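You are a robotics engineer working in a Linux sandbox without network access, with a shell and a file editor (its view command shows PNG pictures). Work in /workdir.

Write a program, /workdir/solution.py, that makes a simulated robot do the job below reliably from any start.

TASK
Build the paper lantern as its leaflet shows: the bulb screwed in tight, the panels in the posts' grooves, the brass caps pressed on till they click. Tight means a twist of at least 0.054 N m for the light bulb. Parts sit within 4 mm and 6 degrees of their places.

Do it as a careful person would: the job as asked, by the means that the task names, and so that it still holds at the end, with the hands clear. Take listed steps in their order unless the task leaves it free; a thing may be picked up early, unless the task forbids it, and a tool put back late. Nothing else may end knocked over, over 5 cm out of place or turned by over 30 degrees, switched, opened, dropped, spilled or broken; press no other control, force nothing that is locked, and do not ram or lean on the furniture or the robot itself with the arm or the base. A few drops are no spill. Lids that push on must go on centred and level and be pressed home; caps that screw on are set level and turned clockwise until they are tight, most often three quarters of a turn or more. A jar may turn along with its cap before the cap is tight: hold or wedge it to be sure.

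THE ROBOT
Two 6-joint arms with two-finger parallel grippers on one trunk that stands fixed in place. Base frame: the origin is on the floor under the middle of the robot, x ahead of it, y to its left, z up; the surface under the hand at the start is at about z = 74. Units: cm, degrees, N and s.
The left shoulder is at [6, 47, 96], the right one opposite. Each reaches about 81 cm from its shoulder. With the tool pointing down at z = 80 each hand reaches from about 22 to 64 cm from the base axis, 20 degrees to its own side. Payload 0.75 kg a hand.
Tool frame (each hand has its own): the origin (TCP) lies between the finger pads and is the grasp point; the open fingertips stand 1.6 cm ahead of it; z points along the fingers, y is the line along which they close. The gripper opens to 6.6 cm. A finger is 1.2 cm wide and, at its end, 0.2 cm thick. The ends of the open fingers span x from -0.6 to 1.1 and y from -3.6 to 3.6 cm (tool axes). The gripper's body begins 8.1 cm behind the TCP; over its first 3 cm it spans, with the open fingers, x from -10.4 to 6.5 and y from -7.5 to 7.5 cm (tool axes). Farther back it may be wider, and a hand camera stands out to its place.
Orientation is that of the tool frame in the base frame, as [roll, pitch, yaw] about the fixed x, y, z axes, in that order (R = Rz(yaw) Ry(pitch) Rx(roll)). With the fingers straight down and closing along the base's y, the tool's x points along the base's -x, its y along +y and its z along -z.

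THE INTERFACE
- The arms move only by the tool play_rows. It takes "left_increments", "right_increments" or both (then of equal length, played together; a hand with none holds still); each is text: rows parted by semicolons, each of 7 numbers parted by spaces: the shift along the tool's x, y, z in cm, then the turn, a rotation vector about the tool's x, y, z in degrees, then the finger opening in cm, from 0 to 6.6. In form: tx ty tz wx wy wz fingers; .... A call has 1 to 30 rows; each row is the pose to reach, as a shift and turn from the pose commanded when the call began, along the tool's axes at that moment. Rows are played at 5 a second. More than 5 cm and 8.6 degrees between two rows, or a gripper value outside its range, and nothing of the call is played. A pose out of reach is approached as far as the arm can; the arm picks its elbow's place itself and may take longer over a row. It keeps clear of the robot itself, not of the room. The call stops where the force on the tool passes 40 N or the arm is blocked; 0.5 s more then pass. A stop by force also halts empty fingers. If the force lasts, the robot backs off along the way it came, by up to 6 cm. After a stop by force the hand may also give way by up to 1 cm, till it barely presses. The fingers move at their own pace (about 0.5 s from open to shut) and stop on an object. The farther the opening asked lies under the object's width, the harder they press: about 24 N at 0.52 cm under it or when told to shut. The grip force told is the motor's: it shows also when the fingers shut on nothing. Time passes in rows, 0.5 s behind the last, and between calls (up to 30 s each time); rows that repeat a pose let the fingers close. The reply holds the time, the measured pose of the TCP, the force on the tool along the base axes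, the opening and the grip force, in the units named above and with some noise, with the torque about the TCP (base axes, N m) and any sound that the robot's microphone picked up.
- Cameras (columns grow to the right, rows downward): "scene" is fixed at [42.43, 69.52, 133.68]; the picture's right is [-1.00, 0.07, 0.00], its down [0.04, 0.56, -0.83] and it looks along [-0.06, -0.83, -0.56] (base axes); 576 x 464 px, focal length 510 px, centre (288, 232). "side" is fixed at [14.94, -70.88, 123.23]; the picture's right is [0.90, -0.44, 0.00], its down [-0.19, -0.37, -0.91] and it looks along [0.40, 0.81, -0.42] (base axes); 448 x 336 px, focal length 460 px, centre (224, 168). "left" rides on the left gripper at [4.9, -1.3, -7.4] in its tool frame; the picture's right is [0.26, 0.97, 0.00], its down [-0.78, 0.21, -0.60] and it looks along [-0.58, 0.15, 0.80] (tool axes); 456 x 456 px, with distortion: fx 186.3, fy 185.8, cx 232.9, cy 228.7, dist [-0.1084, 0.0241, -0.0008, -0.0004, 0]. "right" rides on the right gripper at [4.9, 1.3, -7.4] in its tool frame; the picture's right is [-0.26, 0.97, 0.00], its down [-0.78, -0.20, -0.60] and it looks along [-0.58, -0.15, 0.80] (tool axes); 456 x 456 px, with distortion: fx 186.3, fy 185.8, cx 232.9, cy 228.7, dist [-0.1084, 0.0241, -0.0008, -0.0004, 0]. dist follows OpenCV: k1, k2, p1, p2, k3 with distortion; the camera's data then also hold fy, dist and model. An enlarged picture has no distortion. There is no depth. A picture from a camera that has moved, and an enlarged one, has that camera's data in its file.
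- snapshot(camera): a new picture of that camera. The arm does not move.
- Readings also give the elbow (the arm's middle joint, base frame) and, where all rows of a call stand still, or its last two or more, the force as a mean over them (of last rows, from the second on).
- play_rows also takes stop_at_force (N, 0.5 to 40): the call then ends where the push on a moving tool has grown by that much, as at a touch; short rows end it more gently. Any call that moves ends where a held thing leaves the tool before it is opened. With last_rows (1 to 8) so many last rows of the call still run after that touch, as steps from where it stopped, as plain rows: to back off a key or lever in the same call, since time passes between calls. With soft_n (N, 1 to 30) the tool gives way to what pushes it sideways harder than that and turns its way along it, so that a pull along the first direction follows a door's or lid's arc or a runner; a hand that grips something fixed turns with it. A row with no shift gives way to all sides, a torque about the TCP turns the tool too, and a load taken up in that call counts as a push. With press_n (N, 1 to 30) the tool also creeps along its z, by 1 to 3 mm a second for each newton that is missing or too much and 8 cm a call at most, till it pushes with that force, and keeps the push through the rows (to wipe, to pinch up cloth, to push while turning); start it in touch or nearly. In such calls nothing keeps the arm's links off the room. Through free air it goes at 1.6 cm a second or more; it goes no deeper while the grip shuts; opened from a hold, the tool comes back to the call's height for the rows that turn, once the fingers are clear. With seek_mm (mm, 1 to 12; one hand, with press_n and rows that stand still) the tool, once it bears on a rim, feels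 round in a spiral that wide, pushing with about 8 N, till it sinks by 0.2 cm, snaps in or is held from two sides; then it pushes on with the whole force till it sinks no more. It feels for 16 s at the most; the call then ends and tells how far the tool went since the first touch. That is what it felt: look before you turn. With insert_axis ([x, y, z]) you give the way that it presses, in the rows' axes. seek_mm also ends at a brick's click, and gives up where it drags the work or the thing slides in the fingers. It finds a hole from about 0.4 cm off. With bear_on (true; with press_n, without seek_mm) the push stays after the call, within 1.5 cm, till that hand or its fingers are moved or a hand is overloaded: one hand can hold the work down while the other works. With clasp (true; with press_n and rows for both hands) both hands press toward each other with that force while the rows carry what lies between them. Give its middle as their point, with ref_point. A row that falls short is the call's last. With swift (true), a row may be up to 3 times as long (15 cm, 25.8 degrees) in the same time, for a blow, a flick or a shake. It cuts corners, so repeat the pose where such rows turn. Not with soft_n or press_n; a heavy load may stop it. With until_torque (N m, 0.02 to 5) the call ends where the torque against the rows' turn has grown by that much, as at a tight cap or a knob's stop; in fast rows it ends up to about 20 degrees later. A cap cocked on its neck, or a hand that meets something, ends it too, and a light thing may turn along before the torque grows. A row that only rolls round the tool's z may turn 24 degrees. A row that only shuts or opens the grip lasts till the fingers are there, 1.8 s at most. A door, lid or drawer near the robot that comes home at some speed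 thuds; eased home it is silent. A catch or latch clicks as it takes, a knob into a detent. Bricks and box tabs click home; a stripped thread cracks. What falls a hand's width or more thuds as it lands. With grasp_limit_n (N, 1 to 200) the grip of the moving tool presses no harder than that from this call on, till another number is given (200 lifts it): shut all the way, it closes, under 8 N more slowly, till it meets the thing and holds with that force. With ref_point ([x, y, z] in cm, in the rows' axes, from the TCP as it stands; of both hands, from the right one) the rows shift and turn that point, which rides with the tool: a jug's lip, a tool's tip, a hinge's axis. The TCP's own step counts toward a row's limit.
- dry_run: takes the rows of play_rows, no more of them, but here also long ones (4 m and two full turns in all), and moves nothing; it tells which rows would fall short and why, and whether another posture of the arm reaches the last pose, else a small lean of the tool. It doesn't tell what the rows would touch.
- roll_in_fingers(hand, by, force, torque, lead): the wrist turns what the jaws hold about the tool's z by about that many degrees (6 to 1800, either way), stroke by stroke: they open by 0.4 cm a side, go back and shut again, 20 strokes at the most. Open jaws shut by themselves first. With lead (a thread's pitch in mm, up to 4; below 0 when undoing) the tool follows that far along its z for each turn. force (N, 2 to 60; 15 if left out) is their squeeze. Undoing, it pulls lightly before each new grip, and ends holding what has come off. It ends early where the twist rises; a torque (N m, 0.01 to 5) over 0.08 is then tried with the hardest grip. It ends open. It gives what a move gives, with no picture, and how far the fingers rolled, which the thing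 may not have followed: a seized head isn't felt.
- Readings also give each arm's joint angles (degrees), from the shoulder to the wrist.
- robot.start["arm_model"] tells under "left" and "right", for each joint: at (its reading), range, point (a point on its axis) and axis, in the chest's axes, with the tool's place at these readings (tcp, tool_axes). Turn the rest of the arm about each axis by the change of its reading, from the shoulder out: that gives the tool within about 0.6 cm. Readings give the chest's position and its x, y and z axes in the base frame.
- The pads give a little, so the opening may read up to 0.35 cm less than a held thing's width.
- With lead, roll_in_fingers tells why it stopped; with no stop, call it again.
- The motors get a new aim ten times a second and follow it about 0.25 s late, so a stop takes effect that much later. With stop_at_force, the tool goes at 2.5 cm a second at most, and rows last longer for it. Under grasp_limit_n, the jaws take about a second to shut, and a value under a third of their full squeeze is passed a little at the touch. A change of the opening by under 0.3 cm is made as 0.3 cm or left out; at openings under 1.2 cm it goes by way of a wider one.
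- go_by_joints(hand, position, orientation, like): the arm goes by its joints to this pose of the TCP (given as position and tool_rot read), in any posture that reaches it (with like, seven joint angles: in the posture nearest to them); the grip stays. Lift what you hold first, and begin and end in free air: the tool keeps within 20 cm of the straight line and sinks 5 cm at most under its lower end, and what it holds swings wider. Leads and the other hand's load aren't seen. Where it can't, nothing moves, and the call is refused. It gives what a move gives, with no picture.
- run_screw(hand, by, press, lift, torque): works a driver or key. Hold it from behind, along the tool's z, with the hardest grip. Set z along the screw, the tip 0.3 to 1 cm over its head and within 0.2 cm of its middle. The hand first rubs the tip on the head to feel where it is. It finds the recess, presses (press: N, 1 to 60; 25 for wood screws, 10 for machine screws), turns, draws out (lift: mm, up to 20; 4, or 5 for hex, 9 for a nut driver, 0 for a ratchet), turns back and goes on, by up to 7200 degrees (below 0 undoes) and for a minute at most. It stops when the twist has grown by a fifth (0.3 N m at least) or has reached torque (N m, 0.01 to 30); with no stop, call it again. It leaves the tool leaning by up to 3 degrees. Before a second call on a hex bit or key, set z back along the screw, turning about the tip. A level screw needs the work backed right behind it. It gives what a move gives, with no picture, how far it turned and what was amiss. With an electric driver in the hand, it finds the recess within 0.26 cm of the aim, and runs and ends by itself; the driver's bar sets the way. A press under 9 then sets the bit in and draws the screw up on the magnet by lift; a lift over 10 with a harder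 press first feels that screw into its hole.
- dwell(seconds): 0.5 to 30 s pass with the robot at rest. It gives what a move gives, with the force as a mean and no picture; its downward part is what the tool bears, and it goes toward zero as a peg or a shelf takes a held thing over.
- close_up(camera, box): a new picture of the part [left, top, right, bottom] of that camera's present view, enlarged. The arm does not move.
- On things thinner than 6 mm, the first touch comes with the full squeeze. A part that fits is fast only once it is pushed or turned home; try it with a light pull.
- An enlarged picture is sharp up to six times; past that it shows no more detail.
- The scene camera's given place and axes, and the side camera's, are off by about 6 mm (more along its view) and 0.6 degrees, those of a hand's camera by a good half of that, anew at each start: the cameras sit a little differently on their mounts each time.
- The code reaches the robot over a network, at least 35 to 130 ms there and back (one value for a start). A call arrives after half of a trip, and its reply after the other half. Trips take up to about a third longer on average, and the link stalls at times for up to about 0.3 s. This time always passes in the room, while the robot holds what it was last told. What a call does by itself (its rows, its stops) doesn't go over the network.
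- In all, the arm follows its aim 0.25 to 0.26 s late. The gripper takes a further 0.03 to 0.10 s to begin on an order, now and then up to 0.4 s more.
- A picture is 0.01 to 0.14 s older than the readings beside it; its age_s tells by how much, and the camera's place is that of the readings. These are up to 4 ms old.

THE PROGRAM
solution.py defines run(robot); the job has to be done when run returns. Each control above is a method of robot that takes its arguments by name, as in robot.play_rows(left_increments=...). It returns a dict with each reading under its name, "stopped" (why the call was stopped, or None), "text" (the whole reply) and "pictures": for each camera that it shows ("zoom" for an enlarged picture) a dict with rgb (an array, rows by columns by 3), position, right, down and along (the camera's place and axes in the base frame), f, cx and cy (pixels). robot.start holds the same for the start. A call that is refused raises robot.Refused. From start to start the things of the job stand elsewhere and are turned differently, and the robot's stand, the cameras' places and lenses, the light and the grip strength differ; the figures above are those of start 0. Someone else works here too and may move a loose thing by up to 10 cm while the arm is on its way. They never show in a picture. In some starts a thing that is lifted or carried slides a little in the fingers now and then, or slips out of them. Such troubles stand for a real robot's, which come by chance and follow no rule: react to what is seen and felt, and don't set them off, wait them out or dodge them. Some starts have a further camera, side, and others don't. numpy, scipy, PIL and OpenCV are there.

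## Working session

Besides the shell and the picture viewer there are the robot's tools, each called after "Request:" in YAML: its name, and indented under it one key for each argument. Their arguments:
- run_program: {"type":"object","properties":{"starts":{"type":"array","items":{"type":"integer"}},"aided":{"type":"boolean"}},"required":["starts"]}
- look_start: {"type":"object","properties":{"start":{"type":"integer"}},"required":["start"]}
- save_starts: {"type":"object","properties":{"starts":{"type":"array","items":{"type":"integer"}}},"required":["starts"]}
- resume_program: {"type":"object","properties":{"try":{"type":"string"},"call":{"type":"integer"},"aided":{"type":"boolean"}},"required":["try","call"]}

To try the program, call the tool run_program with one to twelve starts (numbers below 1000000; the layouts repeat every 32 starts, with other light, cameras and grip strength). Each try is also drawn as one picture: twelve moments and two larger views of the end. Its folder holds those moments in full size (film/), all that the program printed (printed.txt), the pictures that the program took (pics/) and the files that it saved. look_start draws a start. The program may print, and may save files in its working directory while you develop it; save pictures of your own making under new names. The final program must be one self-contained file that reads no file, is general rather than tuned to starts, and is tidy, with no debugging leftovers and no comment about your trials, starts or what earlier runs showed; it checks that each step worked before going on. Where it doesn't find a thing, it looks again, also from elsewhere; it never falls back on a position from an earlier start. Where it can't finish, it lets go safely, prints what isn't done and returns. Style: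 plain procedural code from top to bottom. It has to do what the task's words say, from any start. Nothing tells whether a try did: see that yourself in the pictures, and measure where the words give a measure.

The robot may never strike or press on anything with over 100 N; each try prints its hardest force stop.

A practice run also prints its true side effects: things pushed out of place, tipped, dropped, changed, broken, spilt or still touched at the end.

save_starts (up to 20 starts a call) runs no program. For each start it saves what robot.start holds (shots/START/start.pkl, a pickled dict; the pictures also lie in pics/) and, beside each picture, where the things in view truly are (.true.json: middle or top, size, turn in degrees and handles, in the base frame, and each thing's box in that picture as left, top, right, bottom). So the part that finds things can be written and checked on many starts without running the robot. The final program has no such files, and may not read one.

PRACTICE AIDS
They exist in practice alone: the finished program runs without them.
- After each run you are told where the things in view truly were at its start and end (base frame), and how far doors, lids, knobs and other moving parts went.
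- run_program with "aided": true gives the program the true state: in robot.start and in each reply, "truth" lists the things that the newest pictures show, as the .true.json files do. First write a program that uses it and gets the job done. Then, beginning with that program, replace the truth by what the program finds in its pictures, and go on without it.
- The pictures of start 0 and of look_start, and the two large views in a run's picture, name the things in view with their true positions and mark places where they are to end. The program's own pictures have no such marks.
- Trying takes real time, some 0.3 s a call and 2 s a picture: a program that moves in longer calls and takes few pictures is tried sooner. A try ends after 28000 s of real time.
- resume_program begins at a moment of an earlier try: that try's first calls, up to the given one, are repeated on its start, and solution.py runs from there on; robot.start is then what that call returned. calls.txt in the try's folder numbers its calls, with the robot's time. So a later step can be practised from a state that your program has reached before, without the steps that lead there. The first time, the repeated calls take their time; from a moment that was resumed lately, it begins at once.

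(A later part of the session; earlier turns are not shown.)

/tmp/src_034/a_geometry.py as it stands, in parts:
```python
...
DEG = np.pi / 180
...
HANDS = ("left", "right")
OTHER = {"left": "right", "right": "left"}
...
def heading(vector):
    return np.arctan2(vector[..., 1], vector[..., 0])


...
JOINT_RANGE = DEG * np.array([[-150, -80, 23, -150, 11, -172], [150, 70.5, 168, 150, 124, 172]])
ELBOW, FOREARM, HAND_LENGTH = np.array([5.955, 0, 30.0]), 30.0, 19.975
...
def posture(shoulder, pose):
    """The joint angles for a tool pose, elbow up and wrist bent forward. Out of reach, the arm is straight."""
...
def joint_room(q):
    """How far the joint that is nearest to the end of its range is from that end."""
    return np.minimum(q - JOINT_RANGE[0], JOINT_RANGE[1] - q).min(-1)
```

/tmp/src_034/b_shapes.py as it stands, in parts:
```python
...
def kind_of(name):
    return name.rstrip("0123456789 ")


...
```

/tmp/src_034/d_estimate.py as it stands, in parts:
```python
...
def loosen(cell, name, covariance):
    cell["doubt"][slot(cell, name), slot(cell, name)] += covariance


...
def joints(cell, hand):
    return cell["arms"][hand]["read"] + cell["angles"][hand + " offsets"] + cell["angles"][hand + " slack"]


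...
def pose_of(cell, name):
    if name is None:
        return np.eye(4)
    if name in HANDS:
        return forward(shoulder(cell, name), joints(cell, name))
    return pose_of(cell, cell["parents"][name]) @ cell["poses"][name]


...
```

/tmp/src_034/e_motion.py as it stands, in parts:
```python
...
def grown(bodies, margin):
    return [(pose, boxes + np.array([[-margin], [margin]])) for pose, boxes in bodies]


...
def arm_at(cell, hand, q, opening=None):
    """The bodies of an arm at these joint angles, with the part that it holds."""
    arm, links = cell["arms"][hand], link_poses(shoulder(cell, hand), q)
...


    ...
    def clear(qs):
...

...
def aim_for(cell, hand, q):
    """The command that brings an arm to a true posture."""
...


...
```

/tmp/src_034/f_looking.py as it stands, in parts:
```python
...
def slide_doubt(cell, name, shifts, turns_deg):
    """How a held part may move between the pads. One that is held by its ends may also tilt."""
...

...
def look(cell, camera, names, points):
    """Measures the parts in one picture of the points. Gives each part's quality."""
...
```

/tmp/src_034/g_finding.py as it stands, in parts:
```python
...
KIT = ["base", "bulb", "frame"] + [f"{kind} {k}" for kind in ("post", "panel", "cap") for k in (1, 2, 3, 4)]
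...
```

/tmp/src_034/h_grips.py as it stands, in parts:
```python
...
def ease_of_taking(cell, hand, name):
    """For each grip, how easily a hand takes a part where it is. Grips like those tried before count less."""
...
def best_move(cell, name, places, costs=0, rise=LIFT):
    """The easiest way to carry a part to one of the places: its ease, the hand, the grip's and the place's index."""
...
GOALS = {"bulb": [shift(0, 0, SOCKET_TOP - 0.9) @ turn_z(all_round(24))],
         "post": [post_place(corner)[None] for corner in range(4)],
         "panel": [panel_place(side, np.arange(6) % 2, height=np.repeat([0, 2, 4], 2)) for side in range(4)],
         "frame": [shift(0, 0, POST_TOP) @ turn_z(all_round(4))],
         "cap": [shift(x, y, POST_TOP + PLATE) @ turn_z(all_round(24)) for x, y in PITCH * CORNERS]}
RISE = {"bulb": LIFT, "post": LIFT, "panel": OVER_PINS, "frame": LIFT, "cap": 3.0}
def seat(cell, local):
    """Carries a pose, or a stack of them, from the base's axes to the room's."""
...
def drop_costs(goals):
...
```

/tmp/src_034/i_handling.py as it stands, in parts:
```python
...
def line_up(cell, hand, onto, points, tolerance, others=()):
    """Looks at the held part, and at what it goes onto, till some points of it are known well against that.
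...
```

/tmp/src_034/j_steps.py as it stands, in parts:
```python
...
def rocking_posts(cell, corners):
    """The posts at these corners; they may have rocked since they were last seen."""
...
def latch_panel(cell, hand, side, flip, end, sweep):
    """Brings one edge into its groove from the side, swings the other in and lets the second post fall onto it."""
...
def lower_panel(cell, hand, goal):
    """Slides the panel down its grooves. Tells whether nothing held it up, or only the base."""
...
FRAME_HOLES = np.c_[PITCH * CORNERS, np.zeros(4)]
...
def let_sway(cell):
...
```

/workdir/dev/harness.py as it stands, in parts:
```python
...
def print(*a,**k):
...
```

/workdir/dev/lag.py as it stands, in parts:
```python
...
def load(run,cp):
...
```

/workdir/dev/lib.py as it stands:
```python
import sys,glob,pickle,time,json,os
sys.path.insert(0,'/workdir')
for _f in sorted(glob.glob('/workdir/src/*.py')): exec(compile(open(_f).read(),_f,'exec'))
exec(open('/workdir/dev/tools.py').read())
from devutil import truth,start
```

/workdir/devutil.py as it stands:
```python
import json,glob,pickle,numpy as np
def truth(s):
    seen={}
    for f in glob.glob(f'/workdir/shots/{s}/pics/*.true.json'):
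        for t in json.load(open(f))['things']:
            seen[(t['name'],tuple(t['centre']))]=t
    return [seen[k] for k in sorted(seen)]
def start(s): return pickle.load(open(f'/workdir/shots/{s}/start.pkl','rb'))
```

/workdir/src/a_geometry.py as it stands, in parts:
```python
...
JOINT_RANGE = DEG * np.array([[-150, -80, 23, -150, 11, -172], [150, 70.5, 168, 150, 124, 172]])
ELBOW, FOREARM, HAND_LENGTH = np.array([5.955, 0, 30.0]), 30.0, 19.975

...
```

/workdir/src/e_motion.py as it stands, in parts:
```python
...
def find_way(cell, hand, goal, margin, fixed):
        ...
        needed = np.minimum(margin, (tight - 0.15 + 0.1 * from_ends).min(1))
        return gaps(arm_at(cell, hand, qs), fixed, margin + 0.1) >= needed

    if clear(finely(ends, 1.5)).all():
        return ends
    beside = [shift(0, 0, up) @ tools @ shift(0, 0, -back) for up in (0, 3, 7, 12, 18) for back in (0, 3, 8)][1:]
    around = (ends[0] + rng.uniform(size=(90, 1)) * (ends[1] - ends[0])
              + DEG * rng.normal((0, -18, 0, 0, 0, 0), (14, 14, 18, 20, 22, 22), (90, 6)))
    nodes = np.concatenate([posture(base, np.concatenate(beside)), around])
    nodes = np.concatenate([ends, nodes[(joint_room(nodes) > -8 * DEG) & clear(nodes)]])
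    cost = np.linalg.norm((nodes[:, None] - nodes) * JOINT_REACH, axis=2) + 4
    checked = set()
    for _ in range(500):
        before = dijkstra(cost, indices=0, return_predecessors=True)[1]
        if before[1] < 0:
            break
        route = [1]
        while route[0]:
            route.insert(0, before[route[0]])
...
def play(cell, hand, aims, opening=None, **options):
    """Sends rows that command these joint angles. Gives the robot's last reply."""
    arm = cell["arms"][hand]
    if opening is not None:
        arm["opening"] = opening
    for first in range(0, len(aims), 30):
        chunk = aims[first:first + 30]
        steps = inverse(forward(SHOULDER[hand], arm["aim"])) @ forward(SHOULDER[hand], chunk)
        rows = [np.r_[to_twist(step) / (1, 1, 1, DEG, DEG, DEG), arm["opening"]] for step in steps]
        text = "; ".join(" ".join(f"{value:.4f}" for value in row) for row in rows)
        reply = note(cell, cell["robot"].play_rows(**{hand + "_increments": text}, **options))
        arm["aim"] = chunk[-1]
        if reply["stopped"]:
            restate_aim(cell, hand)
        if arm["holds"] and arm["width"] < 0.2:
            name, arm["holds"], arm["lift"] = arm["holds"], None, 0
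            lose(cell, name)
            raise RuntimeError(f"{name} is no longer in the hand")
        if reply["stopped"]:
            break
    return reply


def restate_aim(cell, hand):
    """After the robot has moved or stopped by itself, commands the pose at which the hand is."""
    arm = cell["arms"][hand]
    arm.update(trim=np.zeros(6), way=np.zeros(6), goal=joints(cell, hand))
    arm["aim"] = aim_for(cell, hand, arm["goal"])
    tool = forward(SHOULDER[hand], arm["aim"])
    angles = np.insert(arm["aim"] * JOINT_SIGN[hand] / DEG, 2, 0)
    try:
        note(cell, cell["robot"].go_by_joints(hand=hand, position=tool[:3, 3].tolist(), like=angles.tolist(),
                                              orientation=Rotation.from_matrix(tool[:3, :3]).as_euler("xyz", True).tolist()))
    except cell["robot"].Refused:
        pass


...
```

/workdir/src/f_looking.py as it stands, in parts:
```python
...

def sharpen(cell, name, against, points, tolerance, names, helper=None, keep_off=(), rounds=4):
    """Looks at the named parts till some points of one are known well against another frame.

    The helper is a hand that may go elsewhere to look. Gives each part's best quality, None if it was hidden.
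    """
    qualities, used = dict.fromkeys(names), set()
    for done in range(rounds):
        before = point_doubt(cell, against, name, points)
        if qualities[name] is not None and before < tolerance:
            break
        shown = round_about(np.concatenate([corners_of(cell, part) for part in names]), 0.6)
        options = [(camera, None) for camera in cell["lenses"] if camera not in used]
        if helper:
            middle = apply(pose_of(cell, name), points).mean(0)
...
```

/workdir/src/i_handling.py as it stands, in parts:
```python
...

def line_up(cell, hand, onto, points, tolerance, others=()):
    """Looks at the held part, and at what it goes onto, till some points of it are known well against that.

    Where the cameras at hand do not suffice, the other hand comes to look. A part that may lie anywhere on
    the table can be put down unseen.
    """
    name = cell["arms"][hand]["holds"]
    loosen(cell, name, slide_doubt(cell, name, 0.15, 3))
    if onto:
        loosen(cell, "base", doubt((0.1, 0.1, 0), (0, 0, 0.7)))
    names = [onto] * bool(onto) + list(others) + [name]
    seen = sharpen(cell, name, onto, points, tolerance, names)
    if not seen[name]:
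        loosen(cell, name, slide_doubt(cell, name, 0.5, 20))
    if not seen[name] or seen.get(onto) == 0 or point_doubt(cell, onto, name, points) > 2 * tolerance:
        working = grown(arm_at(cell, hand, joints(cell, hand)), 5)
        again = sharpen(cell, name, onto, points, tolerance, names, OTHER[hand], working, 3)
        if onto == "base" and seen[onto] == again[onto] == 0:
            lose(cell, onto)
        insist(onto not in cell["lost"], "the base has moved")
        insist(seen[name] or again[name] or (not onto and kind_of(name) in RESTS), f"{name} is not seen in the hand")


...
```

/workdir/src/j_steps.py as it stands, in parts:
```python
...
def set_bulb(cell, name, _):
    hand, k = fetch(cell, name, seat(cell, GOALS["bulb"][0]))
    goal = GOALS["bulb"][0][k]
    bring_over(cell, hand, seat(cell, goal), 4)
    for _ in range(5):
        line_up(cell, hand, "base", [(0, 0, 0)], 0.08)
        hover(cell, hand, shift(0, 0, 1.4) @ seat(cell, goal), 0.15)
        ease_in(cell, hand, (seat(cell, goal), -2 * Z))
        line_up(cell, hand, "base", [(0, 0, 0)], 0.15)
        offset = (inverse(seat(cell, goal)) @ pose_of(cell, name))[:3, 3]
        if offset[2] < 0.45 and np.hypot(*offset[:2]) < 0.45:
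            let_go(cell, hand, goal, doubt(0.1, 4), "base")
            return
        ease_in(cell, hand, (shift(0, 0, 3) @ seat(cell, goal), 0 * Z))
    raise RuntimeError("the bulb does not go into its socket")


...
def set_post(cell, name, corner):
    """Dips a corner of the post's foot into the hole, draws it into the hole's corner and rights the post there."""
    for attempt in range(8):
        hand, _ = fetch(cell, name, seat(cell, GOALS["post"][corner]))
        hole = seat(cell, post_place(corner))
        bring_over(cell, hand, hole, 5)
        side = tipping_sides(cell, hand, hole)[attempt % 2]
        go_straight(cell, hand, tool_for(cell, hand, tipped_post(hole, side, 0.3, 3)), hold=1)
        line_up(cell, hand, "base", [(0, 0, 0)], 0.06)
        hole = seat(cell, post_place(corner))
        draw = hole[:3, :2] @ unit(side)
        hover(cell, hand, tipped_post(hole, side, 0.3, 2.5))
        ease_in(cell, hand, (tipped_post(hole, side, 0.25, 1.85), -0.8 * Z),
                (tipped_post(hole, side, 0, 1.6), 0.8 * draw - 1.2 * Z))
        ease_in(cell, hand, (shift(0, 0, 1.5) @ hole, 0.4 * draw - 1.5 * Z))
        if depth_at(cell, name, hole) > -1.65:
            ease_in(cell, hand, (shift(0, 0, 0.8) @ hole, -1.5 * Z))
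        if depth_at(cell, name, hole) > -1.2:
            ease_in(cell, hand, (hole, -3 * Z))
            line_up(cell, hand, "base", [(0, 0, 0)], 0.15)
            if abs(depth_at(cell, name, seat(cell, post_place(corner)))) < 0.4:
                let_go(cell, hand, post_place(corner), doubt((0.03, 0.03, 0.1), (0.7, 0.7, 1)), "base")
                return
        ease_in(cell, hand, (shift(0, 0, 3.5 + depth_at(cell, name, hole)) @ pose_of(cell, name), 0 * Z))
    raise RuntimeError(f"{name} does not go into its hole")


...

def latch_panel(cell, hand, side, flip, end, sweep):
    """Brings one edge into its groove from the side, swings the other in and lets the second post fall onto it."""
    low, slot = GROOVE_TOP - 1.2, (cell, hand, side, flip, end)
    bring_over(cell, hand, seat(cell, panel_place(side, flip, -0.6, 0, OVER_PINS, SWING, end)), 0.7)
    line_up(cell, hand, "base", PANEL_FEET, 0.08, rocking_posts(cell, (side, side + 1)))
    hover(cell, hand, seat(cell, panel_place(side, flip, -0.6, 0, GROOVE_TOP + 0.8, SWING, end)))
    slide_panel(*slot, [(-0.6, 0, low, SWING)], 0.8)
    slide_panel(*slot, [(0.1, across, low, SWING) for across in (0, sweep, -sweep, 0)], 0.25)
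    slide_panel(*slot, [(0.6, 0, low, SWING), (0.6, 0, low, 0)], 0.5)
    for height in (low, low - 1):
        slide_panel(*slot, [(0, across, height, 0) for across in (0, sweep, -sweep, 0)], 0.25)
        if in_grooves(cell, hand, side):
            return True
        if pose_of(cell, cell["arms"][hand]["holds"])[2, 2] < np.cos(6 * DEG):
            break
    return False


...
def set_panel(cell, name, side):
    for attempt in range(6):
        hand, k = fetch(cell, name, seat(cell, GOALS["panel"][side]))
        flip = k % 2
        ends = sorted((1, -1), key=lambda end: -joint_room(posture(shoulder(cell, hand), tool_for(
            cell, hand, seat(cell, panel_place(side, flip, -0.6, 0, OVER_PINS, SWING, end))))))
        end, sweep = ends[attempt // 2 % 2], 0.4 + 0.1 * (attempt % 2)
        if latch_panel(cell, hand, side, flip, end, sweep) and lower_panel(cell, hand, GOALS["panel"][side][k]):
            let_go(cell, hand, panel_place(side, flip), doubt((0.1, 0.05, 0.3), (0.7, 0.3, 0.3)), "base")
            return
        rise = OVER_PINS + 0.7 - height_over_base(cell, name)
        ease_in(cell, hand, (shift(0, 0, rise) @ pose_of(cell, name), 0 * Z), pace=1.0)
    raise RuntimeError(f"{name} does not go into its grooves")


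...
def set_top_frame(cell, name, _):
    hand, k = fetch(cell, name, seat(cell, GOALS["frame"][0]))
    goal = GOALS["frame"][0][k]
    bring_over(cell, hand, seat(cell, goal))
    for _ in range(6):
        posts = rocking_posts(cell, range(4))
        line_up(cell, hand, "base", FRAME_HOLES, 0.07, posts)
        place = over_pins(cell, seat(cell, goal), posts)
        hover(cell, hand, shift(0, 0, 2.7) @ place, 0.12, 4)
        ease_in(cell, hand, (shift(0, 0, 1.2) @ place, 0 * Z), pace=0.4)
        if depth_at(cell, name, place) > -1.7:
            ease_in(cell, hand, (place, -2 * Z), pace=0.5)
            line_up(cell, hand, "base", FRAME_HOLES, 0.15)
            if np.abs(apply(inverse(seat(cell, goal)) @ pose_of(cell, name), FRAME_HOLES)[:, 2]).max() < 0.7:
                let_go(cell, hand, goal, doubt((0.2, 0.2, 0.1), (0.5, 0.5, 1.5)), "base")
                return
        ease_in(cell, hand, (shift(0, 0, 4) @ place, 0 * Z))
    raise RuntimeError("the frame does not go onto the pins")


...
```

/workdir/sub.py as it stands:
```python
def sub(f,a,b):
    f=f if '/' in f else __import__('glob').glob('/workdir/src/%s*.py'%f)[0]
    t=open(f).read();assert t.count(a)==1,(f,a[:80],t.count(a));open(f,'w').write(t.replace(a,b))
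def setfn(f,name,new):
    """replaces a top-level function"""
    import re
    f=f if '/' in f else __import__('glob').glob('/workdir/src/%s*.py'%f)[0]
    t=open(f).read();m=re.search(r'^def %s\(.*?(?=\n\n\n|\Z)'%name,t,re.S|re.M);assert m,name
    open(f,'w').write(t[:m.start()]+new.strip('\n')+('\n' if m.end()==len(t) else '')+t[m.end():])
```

```bash
cd /workdir && python3 - <<'E'
import pickle,glob,re,collections
for d in sorted(glob.glob('runs/03[24]_start*')):
    try: C=pickle.load(open(d+'/calls.pkl','rb'))
    except Exception as e: print(d,e);continue
    cnt=collections.Counter()
    for i,c in enumerate(C):
        r=c[2] if len(c)>2 else None
        t=r.get('text','') if isinstance(r,dict) else str(r)
        for l in t.splitlines():
            if not re.match(r'(left|right|time|chest)',l): cnt[re.sub(r'[-\d.]+','#',l)[:130]]+=1
    print(d,len(C))
    for k,v in cnt.items():
        if not k.startswith(('heard','picture','zoom','played')): print('    ',v,k)
E
```

```text
runs/032_start32 454
runs/032_start33 489
runs/032_start34 531
runs/032_start36 504
runs/032_start37 406
runs/032_start39 488
runs/032_start41 404
runs/032_start42 533
runs/032_start43 325
runs/032_start44 393
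runs/032_start45 446
runs/032_start46 476
runs/034_start33 355
runs/034_start42 461
runs/034_start43 473
runs/034_start46 441
runs/034_start64 461
runs/034_start65 473
runs/034_start66 491
runs/034_start67 526
runs/034_start68 486
runs/034_start69 282
runs/034_start70 503
runs/034_start72 439
```

```bash
cd /workdir && cat dev/harness.py | cut -c1-240 | head -90; cat dev/calls.py | cut -c1-240; tail -5 runs/034_start68/calls.txt | cut -c1-200
```

```text
import re,traceback
DEV={'n':0,'t':0,'log':None,'views':0,'t0':time.time(),'last':None,'cell':None}
def say(*a):
    if DEV['log'] is None: DEV['log']=open('log.txt','w');os.makedirs('views',exist_ok=True)
    print('[%d %.0fs]'%(DEV['n'],DEV['t']),*[('%.2f'%x if isinstance(x,float) else x) for x in a],file=DEV['log'],flush=True)
class Proxy:
    def __init__(s,robot): s.r=robot;s.start=robot.start;s.Refused=robot.Refused
    def __getattr__(s,k):
        def call(**kw):
            try: r=getattr(s.r,k)(**kw)
            except s.Refused as e: say('REFUSED',k,str(e)[:300]);raise
            DEV['n']+=1;DEV['t']=r.get('time_s',DEV['t']);DEV['last']=r
            if k not in('close_up','snapshot'): DEV.setdefault('calls',[]).append((DEV['n'],k,kw,{a:b for a,b in r.items() if a not in('pictures','text','truth')}))
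            extra=[l for l in r['text'].splitlines() if not re.match(r'(stops so far|time_s|left_|right_|chest|left joints|right joints|left joints allow)',l) and l.strip() and 'joints allow' not in l]
            if (k not in('close_up','snapshot') and (r['stopped'] or extra)) or 'heard' in r['text']: say('   reply',k,(' | '.join(extra) or r['stopped'])[:300])
            return r
        return call
def bare(cell): return dict(copy_of(cell),robot=None,lenses={k:{a:b for a,b in v.items() if a in('camera','dist','focal','centre','size')} for k,v in cell['lenses'].items()})
def checkpoint(cell,label):
    pickle.dump((DEV['n'],label,bare(cell)),open('cp_%04d.pkl'%DEV['n'],'wb'));say('CHECKPOINT',label)
def restore(robot,path):
    n,label,cell=pickle.load(open(path,'rb'));DEV['n']=n;cell['robot']=robot;cell.setdefault('rested',{});note(cell,robot.start)
    for h in HANDS:
        a=cell['arms'][h];a.setdefault('lift',0)
        if 'goal' not in a: a['goal']=joints(cell,h);a['trim']=np.zeros(6)
    return cell
_take_view=take_view
def take_view(cell,camera,points):
    v=_take_view(cell,camera,points);v['id']=DEV['n'];v['fits']=[]
    if DEV['log'] is None: say('')
    c=bare(cell);c['doubt']=c['doubt'].astype(np.float32) if 0 else c['doubt'][:6*len(c['slots']),:6*len(c['slots'])]
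    pickle.dump((c,v),open('views/%04d.pkl'%v['id'],'wb'));Image.fromarray(v['rgb']).save('views/%04d.jpg'%v['id'],quality=88);return v
_match_shape=match_shape
def match_shape(view,shape,pose,spread,screens=()):
    f=_match_shape(view,shape,pose,spread,screens);DEV.setdefault('fits',[]).append((pose,f));return f
_measure=measure
def measure(cell,view,name,leeway=None,**k):
    DEV['fits']=[];q=_measure(cell,view,name,leeway,**k);F=DEV['fits'];wide=bool(q and len(F)>1 and F[1][1] and F[1][1]['quality']==q);pose,f=F[int(wide)]
    if 'id' in view:
        if f:
            say('   see',view['id'],view['camera'].split()[0],name,'q%.2f n%d s%.0f'%(f['quality'],f['count'],f['surprise']),('WIDER' if wide else '') if q else 'REJECTED',f['twist'][:3],(f['twist'][3:]/DEG).round(1))
            view['fits'].append((pose@from_twist(f['twist']),f));Image.fromarray(draw(view,view['fits'])).save('views/%04d.jpg'%view['id'],quality=88)
        else: say('   see',view['id'],view['camera'].split()[0],name,'hidden')
    return q
def Q(q): return {k:v and round(float(v),2) for k,v in q.items()}
def brief(T): return '%s yaw %.1f tilt %.1f'%(T[:3,3],heading(T[:3,0] if abs(T[2,2])>.7 else T[:3,2])/DEG,np.arccos(np.clip(T[2,2],-1,1))/DEG)
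def guarded(f):
    def run(robot):
        try: f(Proxy(robot))
        except Exception: say(traceback.format_exc());print(traceback.format_exc()[-700:])
        pickle.dump(DEV.get('calls'),open('calls.pkl','wb'))
        say('END real %.0fs cpu %.0fs'%(time.time()-DEV['t0'],time.process_time()))
    return run
import sys;sys.path.insert(0,'/workdir')
from devutil import truth as saved_truth,start as saved_start
def which_start(robot):
    for s in range(32):
        if os.path.exists(f'/workdir/shots/{s}') and np.allclose(saved_start(s)['pictures']['scene']['position'],robot.start['pictures']['scene']['position'],atol=.02): return s

def lean_of(T): return 'lean %d az %d'%(round(np.arccos(min(1,-T[2,2]))/DEG*(1 if T[2,0]<=0 else -1)),round(heading(T[:3,2])/DEG))
def rel(cell,name,place):
    t=to_twist(inverse(place)@pose_of(cell,name));return 'mm %s deg %s'%((t[:3]*10).round(1),(t[3:]/DEG).round(1))
def photo(cell,camera,points,r=1): return take_view(cell,camera+' camera',round_about(points,r))

def traced(name,show=None,after=None):
    f=globals()[name]
    def g(cell,*a,**k):
        if show: say(name,*show(cell,*a,**k))
        r=f(cell,*a,**k)
        if after: say('  ->',name,*after(r,cell,*a,**k))
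        return r
    g.__name__=name;globals()[name]=g
def held(cell,h): return cell['arms'][h]['holds']
traced('pick_up',lambda c,h,n,g,*a:(h,n,lean_of(pose_of(c,n)@GRIPS[kind_of(n)]['taken'][g]),'at',GRIPS[kind_of(n)]['held'][g][:3,3],brief(pose_of(c,n))),lambda r,c,h,*a:('width',c['arms'][h]['width']))
traced('put_down',lambda c,h,p:(h,brief(p)))
traced('let_go',lambda c,h,*a:(h,held(c,h),brief(pose_of(c,held(c,h))),lean_of(pose_of(c,h))))
traced('hover',None,lambda r,c,h,p,*a,**k:(rel(c,held(c,h),p),))
traced('ease_in',None,lambda r,c,h,*s,**k:(rel(c,held(c,h),s[-1][0]),'F',s[-1][1],'read',c['arms'][h]['force']))
traced('line_up',None,lambda r,c,h,onto,pts,*a,**k:(onto,'sd %.3f'%point_doubt(c,onto,held(c,h),pts),rel(c,held(c,h),pose_of(c,onto))))
traced('in_grooves',None,lambda r,c,h,side:(r,[apply(inverse(pose_of(c,c['fitted']['post',k%4])),apply(pose_of(c,held(c,h)),PANEL_FEET))[:,:2].round(2).tolist() for k in (side,side+1)]))
traced('examine',None,lambda r,c,cam,n,g,spot:(cam,n,spot[:2],r,brief(pose_of(c,n)) if r else ''))
traced('choose_site',None,lambda r,c:(brief(r),'cpu %.0f'%time.process_time()))
traced('is_seated',None,lambda r,c,n,k:(n,k,r,rel(c,n,seat(c,GOALS[kind_of(n)][k][0])) if n in c['poses'] else ''))
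traced('calibrate',None,lambda r,c,h,*a:(h,c['angles'][h+' offsets']/DEG,'sd',np.sqrt(np.diag(c['doubt'])[slot(c,h+' offsets')])/DEG))
traced('note_grooves',None,lambda r,c,v,n:(n,c['unread'].get(n,'read yaw %.0f'%(heading(pose_of(c,n)[:3,0])/DEG))))
traced('slide_base',lambda c,p:(brief(p[0]),'->',brief(p[-1])),lambda r,c,p:(brief(pose_of(c,'base')),))
traced('locate_racks',None,lambda r,c:(brief(pose_of(c,'racks')),))
traced('lose',lambda c,n:(n,))
traced('travel',None,None)
_persist=persist
import pickle,sys,glob,numpy as np
for n,k,kw,r in pickle.load(open(glob.glob(f'/workdir/runs/{sys.argv[1]}*/calls.pkl')[0],'rb')):
    h=sys.argv[2]
    if int(sys.argv[3])<=n<=int(sys.argv[4]): print(n,k[:4],len(kw.get(h+'_increments','').split(';')),r[h+'_position'],r[h+'_tool_rot'],r[h+'_width'],r[h+'_grasp_force'],r[h+'_force'],r[h+'_ft_torque'])
766 1434.5 s close_up
767 1434.7 s close_up
768 1434.9 s close_up
769 1435.0 s close_up
770 1440.3 s play_rows
```

```bash
cd /workdir && grep -h "   reply" runs/03[0-4]_start*/log.txt | sed -E 's/^\[[0-9]+ [0-9]+s\] +//; s/[-0-9.]+/#/g' | cut -c1-200 | sort | uniq -c | sort -rn | head -20; grep -h "out of reach" runs/03[0-4]_start*/log.txt | grep reply | cut -c1-330 | head -8; grep -c "out of reach," runs/03[0-4]_start*/log.txt | grep -v ":0"
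```

```text
    104 reply play_rows heard: snap
     34 reply play_rows stopped in row # (right hand): the held thing left the tool; the commanded pose is now the measured one
     28 reply play_rows stopped in row # (left hand): the held thing left the tool; the commanded pose is now the measured one
     11 reply play_rows right hand out of reach, approached as far as the arm can: row # (row #: joint # at its end (# is at the shoulder); short by # cm and # degrees)
      3 reply play_rows stopped in row # (right hand): the force on the tool passed its limit at # N (the readings are from after the stop); the commanded pose is now the measured one
      3 reply play_rows heard: snap | stopped in row # (right hand): the held thing left the tool; the commanded pose is now the measured one
      1 reply play_rows stopped in row # (left hand): the force on the tool passed its limit at # N (the readings are from after the stop); the commanded pose is now the measured one
      1 reply play_rows left hand out of reach, approached as far as the arm can: row # (row #: joint # at its end (# is at the shoulder); short by # cm and # degrees)
      1 reply play_rows heard: thud, thud | stopped in row # (left hand): the held thing left the tool; the commanded pose is now the measured one
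      1 reply play_rows heard: thud
      1 reply play_rows heard: snap, pop | stopped in row # (left hand): the force on the tool passed its limit at # N (the readings are from after the stop); the commanded pose is now the measured one
      1 reply play_rows heard: pop, pop, pop
      1 reply go_by_joints heard: snap | stopped (left hand): the held thing left the tool; the commanded pose is now the measured one
      1 reply go_by_joints heard: snap
[728 1405s]    reply play_rows right hand out of reach, approached as far as the arm can: row 15 (row 15: joint 5 at its end (1 is at the shoulder); short by 2.9 cm and 4.0 degrees)
[731 1410s]    reply play_rows right hand out of reach, approached as far as the arm can: row 1 (row 1: joint 5 at its end (1 is at the shoulder); short by 1.1 cm and 2.0 degrees)
[552 1019s]    reply play_rows left hand out of reach, approached as far as the arm can: row 6 (row 6: joint 2 at its end (1 is at the shoulder); short by 0.3 cm and 0.0 degrees)
[718 1376s]    reply play_rows right hand out of reach, approached as far as the arm can: row 12 (row 12: joint 5 at its end (1 is at the shoulder); short by 2.4 cm and 8.0 degrees)
[720 1378s]    reply play_rows right hand out of reach, approached as far as the arm can: row 1 (row 1: joint 5 at its end (1 is at the shoulder); short by 0.7 cm and 2.0 degrees)
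[722 1379s]    reply play_rows right hand out of reach, approached as far as the arm can: row 1 (row 1: joint 5 at its end (1 is at the shoulder); short by 0.7 cm and 2.0 degrees)
[732 1396s]    reply play_rows right hand out of reach, approached as far as the arm can: row 3 (row 3: joint 5 at its end (1 is at the shoulder); short by 0.5 cm and 3.0 degrees)
[735 1401s]    reply play_rows right hand out of reach, approached as far as the arm can: row 5 (row 5: joint 5 at its end (1 is at the shoulder); short by 0.5 cm and 2.0 degrees)
runs/031_start43/log.txt:2
runs/032_start37/log.txt:1
runs/034_start68/log.txt:9
```

```bash
cd /workdir && for s in 46 72; do echo == $s; grep -n "reply" runs/034_start$s/log.txt | grep -v "heard" | cut -c1-250; done
```

```text
== 46
755:[564 1093s]    reply play_rows stopped in row 5 (left hand): the held thing left the tool; the commanded pose is now the measured one
775:[584 1184s]    reply play_rows stopped in row 1 (left hand): the force on the tool passed its limit at 46 N (the readings are from after the stop); the commanded pose is now the measured one
811:[626 1246s]    reply play_rows stopped in row 6 (right hand): the held thing left the tool; the commanded pose is now the measured one
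== 72
652:[457 861s]    reply play_rows stopped in row 4 (right hand): the held thing left the tool; the commanded pose is now the measured one
691:[495 930s]    reply play_rows stopped in row 4 (right hand): the held thing left the tool; the commanded pose is now the measured one
741:[550 1025s]    reply play_rows stopped in row 4 (right hand): the held thing left the tool; the commanded pose is now the measured one
762:[573 1051s]    reply play_rows stopped in row 1 (right hand): the force on the tool passed its limit at 51 N (the readings are from after the stop); the commanded pose is now the measured one
815:[626 1143s]    reply play_rows stopped in row 5 (right hand): the held thing left the tool; the commanded pose is now the measured one
```

```bash
cd /workdir && sed -n 758,790p runs/034_start46/log.txt | cut -c1-210; echo; sed -n 748,775p runs/034_start72/log.txt | cut -c1-210; python3 dev/calls.py 034_start46 left 572 592;  python3 dev/calls.py 034_start72 right 562 578
```

```text
[568 1097s]    see 568 side cap 2 q0.69 n55 s1  [-0.02 -0.02 -0.09] [-0.3 -0.1  0. ]
[569 1097s]    see 569 left frame q0.69 n254 s3  [ 0.01 -0.02 -0.04] [ 0.2 -0.1  0.1]
[569 1097s]    see 569 left cap 2 q0.77 n49 s6  [ 0.01 -0.09  0.04] [0.5 0.1 0.1]
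[569 1097s]   -> cap_gap cap 2 gap mm 0.38 sd 0.019 snaps 3
[569 1097s] CHECKPOINT press_caps 13
[569 1097s] ===== fit_next cap
[569 1097s] pick_up left cap 4 lean 52 az -52 at [-0.84  0.    1.83] [61.35 -0.03 74.85] yaw 99.0 tilt 91.8
[571 1132s]    see 571 left cap 4 q0.77 n160 s6  [-0.08  0.11 -0.03] [ 0.3 -1.5  0.2]
[578 1142s]    see 578 left cap 4 q0.89 n134 s4  [-0.25 -0.03  0.25] [-1.8  5.6  2.3]
[578 1142s]   -> line_up None sd 0.165 mm [621.1   7.2 794.2] deg [-103.3   50.1   95.6]
[578 1142s]   -> pick_up width 1.60
[578 1142s] put_down left [ 27.53 -21.99  74.87] yaw 90.0 tilt 90.0
[581 1180s]    see 581 left cap 4 q0.90 n132 s0  [-0.01  0.01  0.01] [0.5 0.  0.3]
[581 1180s]   -> line_up None sd 0.168 mm [ 271.  -220.6  791.7] deg [-68.3  70.3  69.2]
[582 1181s]   -> hover mm [1.1 1.6 0. ] deg [0.1 0.1 0.4]
[583 1182s]   -> ease_in mm [-1.2 -0.2 -0.6] deg [ 0.   0.3 -0.2] F [-0. -0. -1.] read [-4.8 12.6  7. ]
[583 1182s] let_go left cap 4 [ 27.56 -22.05  74.98] yaw 90.0 tilt 90.3 lean 45 az -89
[584 1184s]    reply play_rows stopped in row 1 (left hand): the force on the tool passed its limit at 46 N (the readings are from after the stop); the commanded pose is now the measured one
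[587 1186s]    see 587 left cap 4 q0.85 n181 s0  [ 0.04  0.28 -0.04] [ 1.1 -0.3 -0.4]
[587 1186s] pick_up right cap 4 lean -40 az -91 at [-0.53  0.    2.14] [ 27.3  -22.04  74.87] yaw 89.0 tilt 89.8
[591 1203s]    see 591 right cap 4 q0.66 n169 s1  [-0.04  0.03 -0.11] [-0.   0.2  0. ]
[599 1211s]    see 599 right cap 4 q0.92 n110 s6  [-0.08  0.   -0.4 ] [ 0.9  6.6 -0.9]
[599 1211s]   -> line_up None sd 0.120 mm [ 272.9 -227.7  792.2] deg [-72.6  74.8  63. ]
[599 1211s]   -> pick_up width 1.60
[601 1217s]    see 601 right frame q0.75 n544 s2  [ 0.15 -0.01 -0.04] [-0.2 -0.  -0.2]
[601 1217s]    see 601 right cap 4 q0.73 n32 s2  [-0.02  0.04 -0.08] [ 0.7 -1.9  0.2]
[602 1217s]    see 602 scene frame q0.76 n874 s10  [-0.1  -0.01  0.01] [ 0.1 -0.1  0.2]
[602 1217s]    see 602 scene cap 4 q0.81 n42 s8  [ 0.21 -0.01 -0.  ] [-0.5 -4.5  0.1]
[602 1217s]   -> line_up frame sd 0.037 mm [-53.4  53.3  40.3] deg [ 1.  -6.6 15.2]
[604 1220s]   -> hover mm [-0.2 -0.8 -0.7] deg [-0.1 -0.  -0.2]
[605 1221s]   -> ease_in mm [-1.1  1.  -2.7] deg [-0.1  0.4  0.4] F [-0.  -0.  -1.5] read [1.  0.9 2. ]
[606 1221s]    see 606 right frame q0.87 n360 s0  [-0.01  0.01  0.01] [-0.   0.1  0.1]
[606 1221s]    see 606 right cap 4 q0.81 n29 s0  [-0.02 -0.03  0.01] [-0.4  1.  -0.1]

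[557 1033s]    see 557 right cap 4 q0.33 n59 s20 REJECTED [ 0.05  0.1  -0.08] [-2.4  0.7 -0.1]
[557 1033s]   -> cap_gap cap 4 gap mm 1.47 sd 0.035 snaps 3
[557 1033s]   -> pressing_pose right opening 0.72 x [-0.87 -0.5  -0.  ] y [-0.5   0.87  0.  ] z [ 0.  0. -1.]
[559 1037s]    see 559 right cap 4 q0.85 n160 s4  [ 0.11  0.17 -0.11] [ 0.2  0.2 -0.3]
[563 1042s]   press tips mm [-0.2 -0.8 -0.5] [ 36.71 -22.82  94.01] F [-0.    0.01 -1.5 ] read [0.3 0.6 3.8] w 0.76 1.00
[564 1043s]   press tips mm [ 0.9 -0.3  1.5] [ 36.83 -22.77  94.2 ] F [-0. -0. -5.] read [ 1.6  2.2 13.3] w 0.72 0.00
[565 1044s]   press tips mm [ 1.9 -0.2  1.3] [ 36.86 -22.74  94.18] F [-0. -0. -8.] read [ 2.9  1.6 17.7] w 0.72 0.00
[566 1045s]   press tips mm [ 1.9 -0.   1.2] [ 36.77 -22.72  94.18] F [ -0.  -0. -11.] read [ 3.2  3.  21.4] w 0.72 0.00
[567 1046s]   press tips mm [ 1.7 -0.3  1.1] [ 36.72 -22.76  94.17] F [ -0.  -0. -14.] read [ 0.5  0.5 20.2] w 0.72 0.10
[568 1046s]   press tips mm [ 1.6 -0.5  1. ] [ 36.72 -22.76  94.16] F [ -0.  -0. -17.] read [ 4.7  2.9 26.7] w 0.72 0.00
[569 1047s]   press tips mm [ 1.7 -0.4  1. ] [ 36.74 -22.74  94.16] F [ -0.  -0. -20.] read [ 2.6  1.7 30.4] w 0.72 0.10
[570 1048s]   press tips mm [ 1.8 -0.4  0.9] [ 36.74 -22.74  94.15] F [ -0.  -0. -23.] read [ 4.5  2.6 34.3] w 0.72 0.10
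[571 1049s]   press tips mm [ 1.9 -0.3  0.9] [ 36.74 -22.74  94.15] F [ -0.  -0. -26.] read [ 2.9  2.2 35. ] w 0.72 0.00
[572 1050s]   press tips mm [ 1.9 -0.3  0.8] [ 36.74 -22.74  94.14] F [ -0.  -0. -29.] read [ 2.6  2.1 39.2] w 0.72 0.10
[573 1051s]    reply play_rows stopped in row 1 (right hand): the force on the tool passed its limit at 51 N (the readings are from after the stop); the commanded pose is now the measured one
[574 1052s]   press tips mm [ 2.2 -0.4  1.8] [ 36.77 -22.75  94.23] F [ -0.  -0. -32.] read [2.5 2.1 1.8] w 0.72 0.00
[575 1053s]   press tips mm [-0.1 -0.4  1.7] [ 36.72 -22.78  94.22] F [0. 0. 0.] read [-4.5 -3.4 -0.4] w 0.72 0.00
[578 1055s]    see 578 side frame q0.73 n647 s1  [-0.03  0.15 -0.  ] [ 0.  -0.1 -0. ]
[578 1055s]    see 578 side cap 4 q0.85 n57 s9  [-0.08  0.01  0.02] [-0.7 -0.7 -0. ]
[579 1055s]    see 579 right frame q0.73 n319 s3  [-0.12 -0.02  0.03] [-0.   0.1 -0. ]
[579 1055s]    see 579 right cap 4 q0.63 n50 s17  [ 0.02  0.13 -0.08] [-1.5  0.3 -0.2]
[579 1055s]   -> cap_gap cap 4 gap mm 0.36 sd 0.025 snaps 3
[579 1055s] CHECKPOINT press_caps 13
[579 1055s] ===== fit_next cap
[579 1055s] pick_up right cap 3 lean -29 az 54 at [-0.67  0.    2.03] [ 39.13 -30.91  74.84] yaw -142.4 tilt 89.0
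[582 1069s]    see 582 right cap 3 q0.78 n186 s5  [-0.08 -0.04 -0.2 ] [ 0.2  1.1 -0. ]
[588 1079s]    see 588 right cap 3 q0.94 n95 s2  [-0.17 -0.    0.26] [-0.4  2.1  0.5]
[588 1079s]   -> line_up None sd 0.117 mm [ 386.  -308.5  793.8] deg [ 97.2  48.4 -94.3]
572 play 8 [58.47, 2.29, 77.2] [-177.9, 49.8, 130.6] 4.75 0.0 [-6.3, 4.3, 4.7] [-0.03, -0.09, 0.12]
573 play 6 [60.05, 0.69, 75.62] [-178.5, 49.9, 130.6] 4.75 0.0 [-9.7, 6.3, 6.3] [-0.08, -0.12, 0.16]
574 play 1 [60.07, 0.67, 75.62] [-178.6, 49.9, 130.6] 4.75 0.1 [-6.6, 5.3, 7.1] [0.07, -0.05, -0.02]
575 play 1 [60.03, 0.55, 75.6] [-178.3, 50.2, 130.4] 4.75 0.2 [0.1, 0.2, 2.6] [0.04, -0.16, 0.07]
576 play 3 [60.33, 0.93, 75.6] [-178.4, 50.0, 131.0] 1.6 24.6 [-3.1, 1.8, 6.1] [0.03, -0.27, 0.05]
577 play 8 [60.18, 0.84, 79.9] [-178.2, 49.8, 131.0] 1.6 24.7 [10.4, -6.7, -7.5] [-0.07, -0.08, 0.09]
579 play 30 [26.24, -21.31, 82.99] [178.4, 44.0, 87.9] 1.6 24.7 [0.0, -1.7, 1.3] [0.17, 0.0, -0.09]
580 play 3 [26.13, -21.12, 79.81] [178.6, 44.0, 87.9] 1.6 24.7 [0.9, -0.4, 1.8] [0.16, -0.02, -0.08]
582 play 3 [26.35, -21.05, 76.61] [178.0, 44.0, 88.1] 1.6 24.8 [-4.1, 10.8, 3.6] [0.17, -0.01, -0.09]
583 play 2 [26.51, -21.12, 75.63] [177.3, 44.2, 87.7] 1.6 25.2 [-4.8, 12.6, 7.0] [-0.05, 0.03, -0.03]
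584 play 3 [25.99, -21.2, 75.69] [178.0, 43.9, 87.7] 1.82 0.1 [1.2, -5.8, -1.7] [0.07, 0.04, -0.03]
585 go_b 1 [26.23, -21.07, 75.65] [178.1, 43.6, 88.2] 1.82 0.0 [-2.1, 5.1, 0.0] [-0.13, -0.01, 0.09]
586 play 7 [26.36, -17.97, 78.83] [177.4, 44.0, 87.6] 3.31 0.2 [5.2, -12.1, -5.3] [0.18, 0.02, -0.09]
588 play 30 [16.26, 31.45, 118.5] [-179.6, 22.2, 124.2] 3.31 0.0 [1.3, -3.0, 3.2] [-0.17, -0.01, 0.0]
589 play 2 [15.5, 34.43, 117.63] [179.4, 20.4, 128.7] 3.31 0.1 [1.5, -1.1, 3.7] [-0.16, -0.07, -0.03]
590 play 1 [15.5, 34.46, 117.62] [179.2, 20.3, 128.6] 3.31 0.1 [1.5, -0.4, 3.5] [-0.19, -0.02, -0.06]
592 play 1 [15.5, 34.46, 117.62] [179.2, 20.3, 128.6] 3.31 0.0 [2.0, -1.6, 2.9] [-0.14, -0.06, -0.05]
562 play 3 [37.1, -22.34, 96.35] [-179.3, 1.7, -147.0] 0.72 0.2 [0.4, 0.5, 2.3] [-0.05, 0.12, -0.01]
563 play 3 [37.12, -22.29, 95.36] [-179.3, 1.9, -147.0] 0.76 1.0 [0.3, 0.6, 3.8] [-0.06, 0.14, 0.0]
564 play 1 [37.22, -22.24, 95.56] [-179.0, 2.2, -147.0] 0.72 0.0 [1.6, 2.2, 13.3] [-0.09, 0.19, 0.0]
565 play 1 [37.25, -22.21, 95.54] [-179.0, 2.3, -147.0] 0.72 0.0 [2.9, 1.6, 17.7] [-0.09, 0.24, 0.01]
566 play 1 [37.16, -22.19, 95.54] [-179.0, 2.5, -147.0] 0.72 0.0 [3.2, 3.0, 21.4] [-0.11, 0.31, 0.0]
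567 play 1 [37.11, -22.23, 95.53] [-179.0, 2.4, -147.0] 0.72 0.1 [0.5, 0.5, 20.2] [0.1, 0.01, 0.01]
568 play 1 [37.11, -22.23, 95.52] [-179.0, 2.4, -147.0] 0.72 0.0 [4.7, 2.9, 26.7] [-0.05, 0.29, 0.05]
569 play 1 [37.13, -22.21, 95.52] [-179.1, 2.5, -147.0] 0.72 0.1 [2.6, 1.7, 30.4] [-0.03, 0.23, 0.0]
570 play 1 [37.13, -22.21, 95.51] [-179.1, 2.4, -147.0] 0.72 0.1 [4.5, 2.6, 34.3] [0.0, 0.23, -0.01]
571 play 1 [37.13, -22.21, 95.51] [-179.1, 2.5, -147.0] 0.72 0.0 [2.9, 2.2, 35.0] [0.0, 0.27, -0.01]
572 play 1 [37.13, -22.21, 95.5] [-179.1, 2.4, -147.0] 0.72 0.1 [2.6, 2.1, 39.2] [0.02, 0.27, -0.01]
573 play 1 [37.05, -22.3, 95.56] [-179.0, 2.2, -147.3] 0.72 0.0 [1.3, -0.3, 11.4] [0.03, 0.16, -0.02]
574 go_b 1 [37.15, -22.22, 95.6] [-179.0, 2.6, -147.3] 0.72 0.0 [2.5, 2.1, 1.8] [0.07, -0.04, -0.02]
575 play 1 [37.13, -22.25, 95.58] [-179.2, 1.9, -146.8] 0.72 0.0 [-4.5, -3.4, -0.4] [0.07, -0.18, 0.0]
576 play 3 [37.26, -22.28, 95.6] [-179.2, 2.0, -146.9] 2.62 0.0 [0.3, -0.4, 1.8] [-0.08, 0.14, -0.01]
577 play 3 [37.11, -22.26, 98.34] [-179.5, 1.8, -147.0] 2.62 0.1 [0.8, 1.1, -2.9] [0.13, -0.05, 0.04]
```

```bash
cd /workdir && cat > /tmp/ed23.py <<'E'
from sub import *
sub('a_','''ELBOW, FOREARM''','''JOINT_ENDS = DEG * np.array([[-174, -103, 12, -174, 1, -174], [174, 69.9, 177, 174, 125.9, 174]])
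ELBOW, FOREARM''')
sub('e_','''    nodes = np.concatenate([posture(base, np.concatenate(beside)), around])
    nodes = np.concatenate([ends, nodes[(joint_room(nodes) > -8 * DEG) & clear(nodes)]])
''','''    nodes = np.clip(np.concatenate([posture(base, np.concatenate(beside)), around]), *JOINT_RANGE)
    nodes = np.concatenate([ends, nodes[clear(nodes)]])
''')
sub('e_','''        chunk = aims[first:first + 30]
''','''        chunk = np.clip(aims[first:first + 30], *JOINT_ENDS)
''')
sub('e_','''        arm["aim"] = chunk[-1]
''','''        arm["aim"] = chunk[-1]
        reply["stopped"] = reply["stopped"] or "out of reach" in reply["text"]
''')
sub('e_','''    arm["aim"] = aim_for(cell, hand, arm["goal"])
''','''    arm["aim"] = np.clip(aim_for(cell, hand, arm["goal"]), *JOINT_ENDS)
''')
sub('f_','''def sharpen(cell, name, against, points, tolerance, names, helper=None, keep_off=(), rounds=4):''',
'''def sharpen(cell, name, against, points, tolerance, names, helper=None, keep_off=(), rounds=4, without=()):''')
sub('f_','''    qualities, used = dict.fromkeys(names), set()''','''    qualities, used = dict.fromkeys(names), set(without)''')
sub('i_','''def line_up(cell, hand, onto, points, tolerance, others=()):
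    """Looks at the held part, and at what it goes onto, till some points of it are known well against that.

    Where the cameras at hand do not suffice, the other hand comes to look. A part that may lie anywhere on
    the table can be put down unseen.
    """
''','''def line_up(cell, hand, onto, points, tolerance, others=(), afresh=False):
    """Looks at the held part, and at what it goes onto, till some points of it are known well against that.

    Where the cameras at hand do not suffice, the other hand comes to look. Afresh, the hand's own camera,
    which may have mistaken an edge, is asked last. A part that may lie anywhere can be put down unseen.
    """
''')
sub('i_','''    seen = sharpen(cell, name, onto, points, tolerance, names)
    if not seen[name]:''','''    working = grown(arm_at(cell, hand, joints(cell, hand)), 5)
    if afresh:
        loosen(cell, name, slide_doubt(cell, name, 0.6, 8))
        sharpen(cell, name, onto, points, tolerance, names, OTHER[hand], working, 3, [hand + " camera"])
    seen = sharpen(cell, name, onto, points, tolerance, names)
    if not seen[name]:''')
sub('i_','''        working = grown(arm_at(cell, hand, joints(cell, hand)), 5)
        again''','''        again''')
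sub('j_','''    for _ in range(5):
        line_up(cell, hand, "base", [(0, 0, 0)], 0.08)''','''    for attempt in range(5):
        line_up(cell, hand, "base", [(0, 0, 0)], 0.08, afresh=attempt > 0)''')
sub('j_','''        line_up(cell, hand, "base", [(0, 0, 0)], 0.06)
        hole''','''        line_up(cell, hand, "base", [(0, 0, 0)], 0.06, afresh=attempt > 1)
        hole''')
sub('j_','''def latch_panel(cell, hand, side, flip, end, sweep):''','''def latch_panel(cell, hand, side, flip, end, sweep, afresh):''')
sub('j_','''0.08, rocking_posts(cell, (side, side + 1)))''','''0.08, rocking_posts(cell, (side, side + 1)), afresh)''')
sub('j_','''        if latch_panel(cell, hand, side, flip, end, sweep) and lower_panel(cell, hand, GOALS["panel"][side][k]):
''','''        latched = latch_panel(cell, hand, side, flip, end, sweep, attempt > 1)
        if latched and lower_panel(cell, hand, GOALS["panel"][side][k]):
''')
sub('j_','''    for _ in range(6):
        posts = rocking_posts(cell, range(4))
        line_up(cell, hand, "base", FRAME_HOLES, 0.07, posts)''','''    for attempt in range(6):
        posts = rocking_posts(cell, range(4))
        line_up(cell, hand, "base", FRAME_HOLES, 0.07, posts, attempt > 1)''')
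sub('j_','''    for _ in range(6):
        let_sway(cell)
        line_up(cell, hand, "frame", [(0, 0, 0)], 0.06)''','''    for attempt in range(6):
        let_sway(cell)
        line_up(cell, hand, "frame", [(0, 0, 0)], 0.06, afresh=attempt > 1)''')
E
PYTHONPATH=/workdir python3 /tmp/ed23.py; cat > /tmp/t1.py <<'E'
exec(open('/workdir/dev/lib.py').read())
for f in ('0423','0447','0470','0496'):
    n,l,cell=pickle.load(open(f'/workdir/runs/034_start33/cp_{f}.pkl','rb'))
    kind='panel'
    names = [name for name in KIT if kind_of(name) == kind and name not in cell["fitted"].values()]
    seats = [k for k in range(len(GOALS[kind])) if (kind, k) not in cell["fitted"]]
    print(f,l,'base',pose_of(cell,'base')[:3,3],heading(pose_of(cell,'base')[:3,0])/DEG,seats,[ (n,pose_of(cell,n)[:2,3].round(1)) for n in names])
    goals = [seat(cell, GOALS[kind][k]) for k in seats]
    for name in names:
        print('  ',name,[ '%s %.1f'%(m[1][0],m[0]) for m in [best_move(cell, name, places, drop_costs(places), RISE[kind]) for places in goals]],'take',[round(ease_of_taking(cell,h,name).max(),1) for h in HANDS])
E
python3 /tmp/t1.py; grep -n "choose_site\|keep_site\|slide_base" runs/034_start33/log.txt runs/034_start65/log.txt | cut -c1-220
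```

```text
0423 fit_next 5 base [ 48.12 -16.59  74.01] 0.9781620031953017 [0, 1, 2, 3] [('panel 1', array([47.4,  0.1])), ('panel 2', array([51.5,  0.1])), ('panel 3', array([55.5,  0.2])), ('panel 4', array([59.6,  0.2]))]
   panel 1 ['r -0.4', 'r -0.3', 'r -0.2', 'r -3.6'] take [np.float64(-0.1), np.float64(-0.2)]
   panel 2 ['r -6.6', 'r -6.2', 'r -6.7', 'r -7.2'] take [np.float64(-1.8), np.float64(-3.0)]
   panel 3 ['r -10.5', 'r -10.1', 'r -10.6', 'r -11.2'] take [np.float64(-2.0), np.float64(-6.1)]
   panel 4 ['l -inf', 'l -14.6', 'l -inf', 'l -inf'] take [np.float64(-5.9), np.float64(-inf)]
0447 fit_next 6 base [ 48.07 -16.56  74.02] 0.8837134725060998 [0, 1, 3] [('panel 2', array([51.5,  0.1])), ('panel 3', array([55.5,  0.2])), ('panel 4', array([59.5,  0.2]))]
   panel 2 ['r -6.8', 'r -6.4', 'r -7.3'] take [np.float64(-1.8), np.float64(-3.2)]
   panel 3 ['r -10.5', 'r -10.1', 'r -11.0'] take [np.float64(-2.0), np.float64(-6.0)]
   panel 4 ['l -inf', 'l -14.6', 'l -inf'] take [np.float64(-6.0), np.float64(-inf)]
0470 fit_next 7 base [ 48.09 -16.58  74.02] 0.9377400350826207 [0, 1] [('panel 3', array([55.5,  0.2])), ('panel 4', array([59.5,  0.2]))]
   panel 3 ['l -inf', 'l -12.3'] take [np.float64(-1.0), np.float64(-inf)]
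   panel 4 ['l -inf', 'l -14.7'] take [np.float64(-6.0), np.float64(-inf)]
0496 fit_next 8 base [ 48.07 -16.55  74.02] 0.9912127388304646 [0] [('panel 4', array([59.5,  0.2]))]
   panel 4 ['l -inf'] take [np.float64(-6.0), np.float64(-inf)]
runs/034_start33/log.txt:160:[80 153s]   -> choose_site [ 48.41 -16.36  74.04] yaw 0.0 tilt 0.0 cpu 140
runs/034_start33/log.txt:162:[80 153s] slide_base [ 54.12 -18.    74.04] yaw 3.2 tilt 0.0 -> [ 48.41 -16.36  74.04] yaw 0.0 tilt 0.0
runs/034_start33/log.txt:176:[95 201s]   -> slide_base [ 48.28 -16.29  74.02] yaw 1.2 tilt 0.1
runs/034_start33/log.txt:267:[201 373s] ===== keep_site 
runs/034_start33/log.txt:268:[201 373s] keep_site site [ 48.41 -16.36  74.04] yaw 0.0 tilt 0.0 base [ 48.   -16.53  74.02] yaw 0.9 tilt 0.0
runs/034_start65/log.txt:152:[76 154s]   -> choose_site [ 48.29 -16.34  74.02] yaw 0.0 tilt 0.0 cpu 147
runs/034_start65/log.txt:154:[76 154s] slide_base [ 53.94 -18.03  74.02] yaw 3.0 tilt 0.0 -> [ 48.29 -16.34  74.02] yaw -0.0 tilt 0.0
runs/034_start65/log.txt:180:[99 217s]   -> slide_base [ 48.47 -16.62  74.02] yaw -0.4 tilt 0.1
runs/034_start65/log.txt:270:[203 390s] ===== keep_site 
runs/034_start65/log.txt:271:[203 390s] keep_site site [ 48.29 -16.34  74.02] yaw 0.0 tilt 0.0 base [ 48.13 -16.9   74.02] yaw -0.4 tilt 0.1
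```

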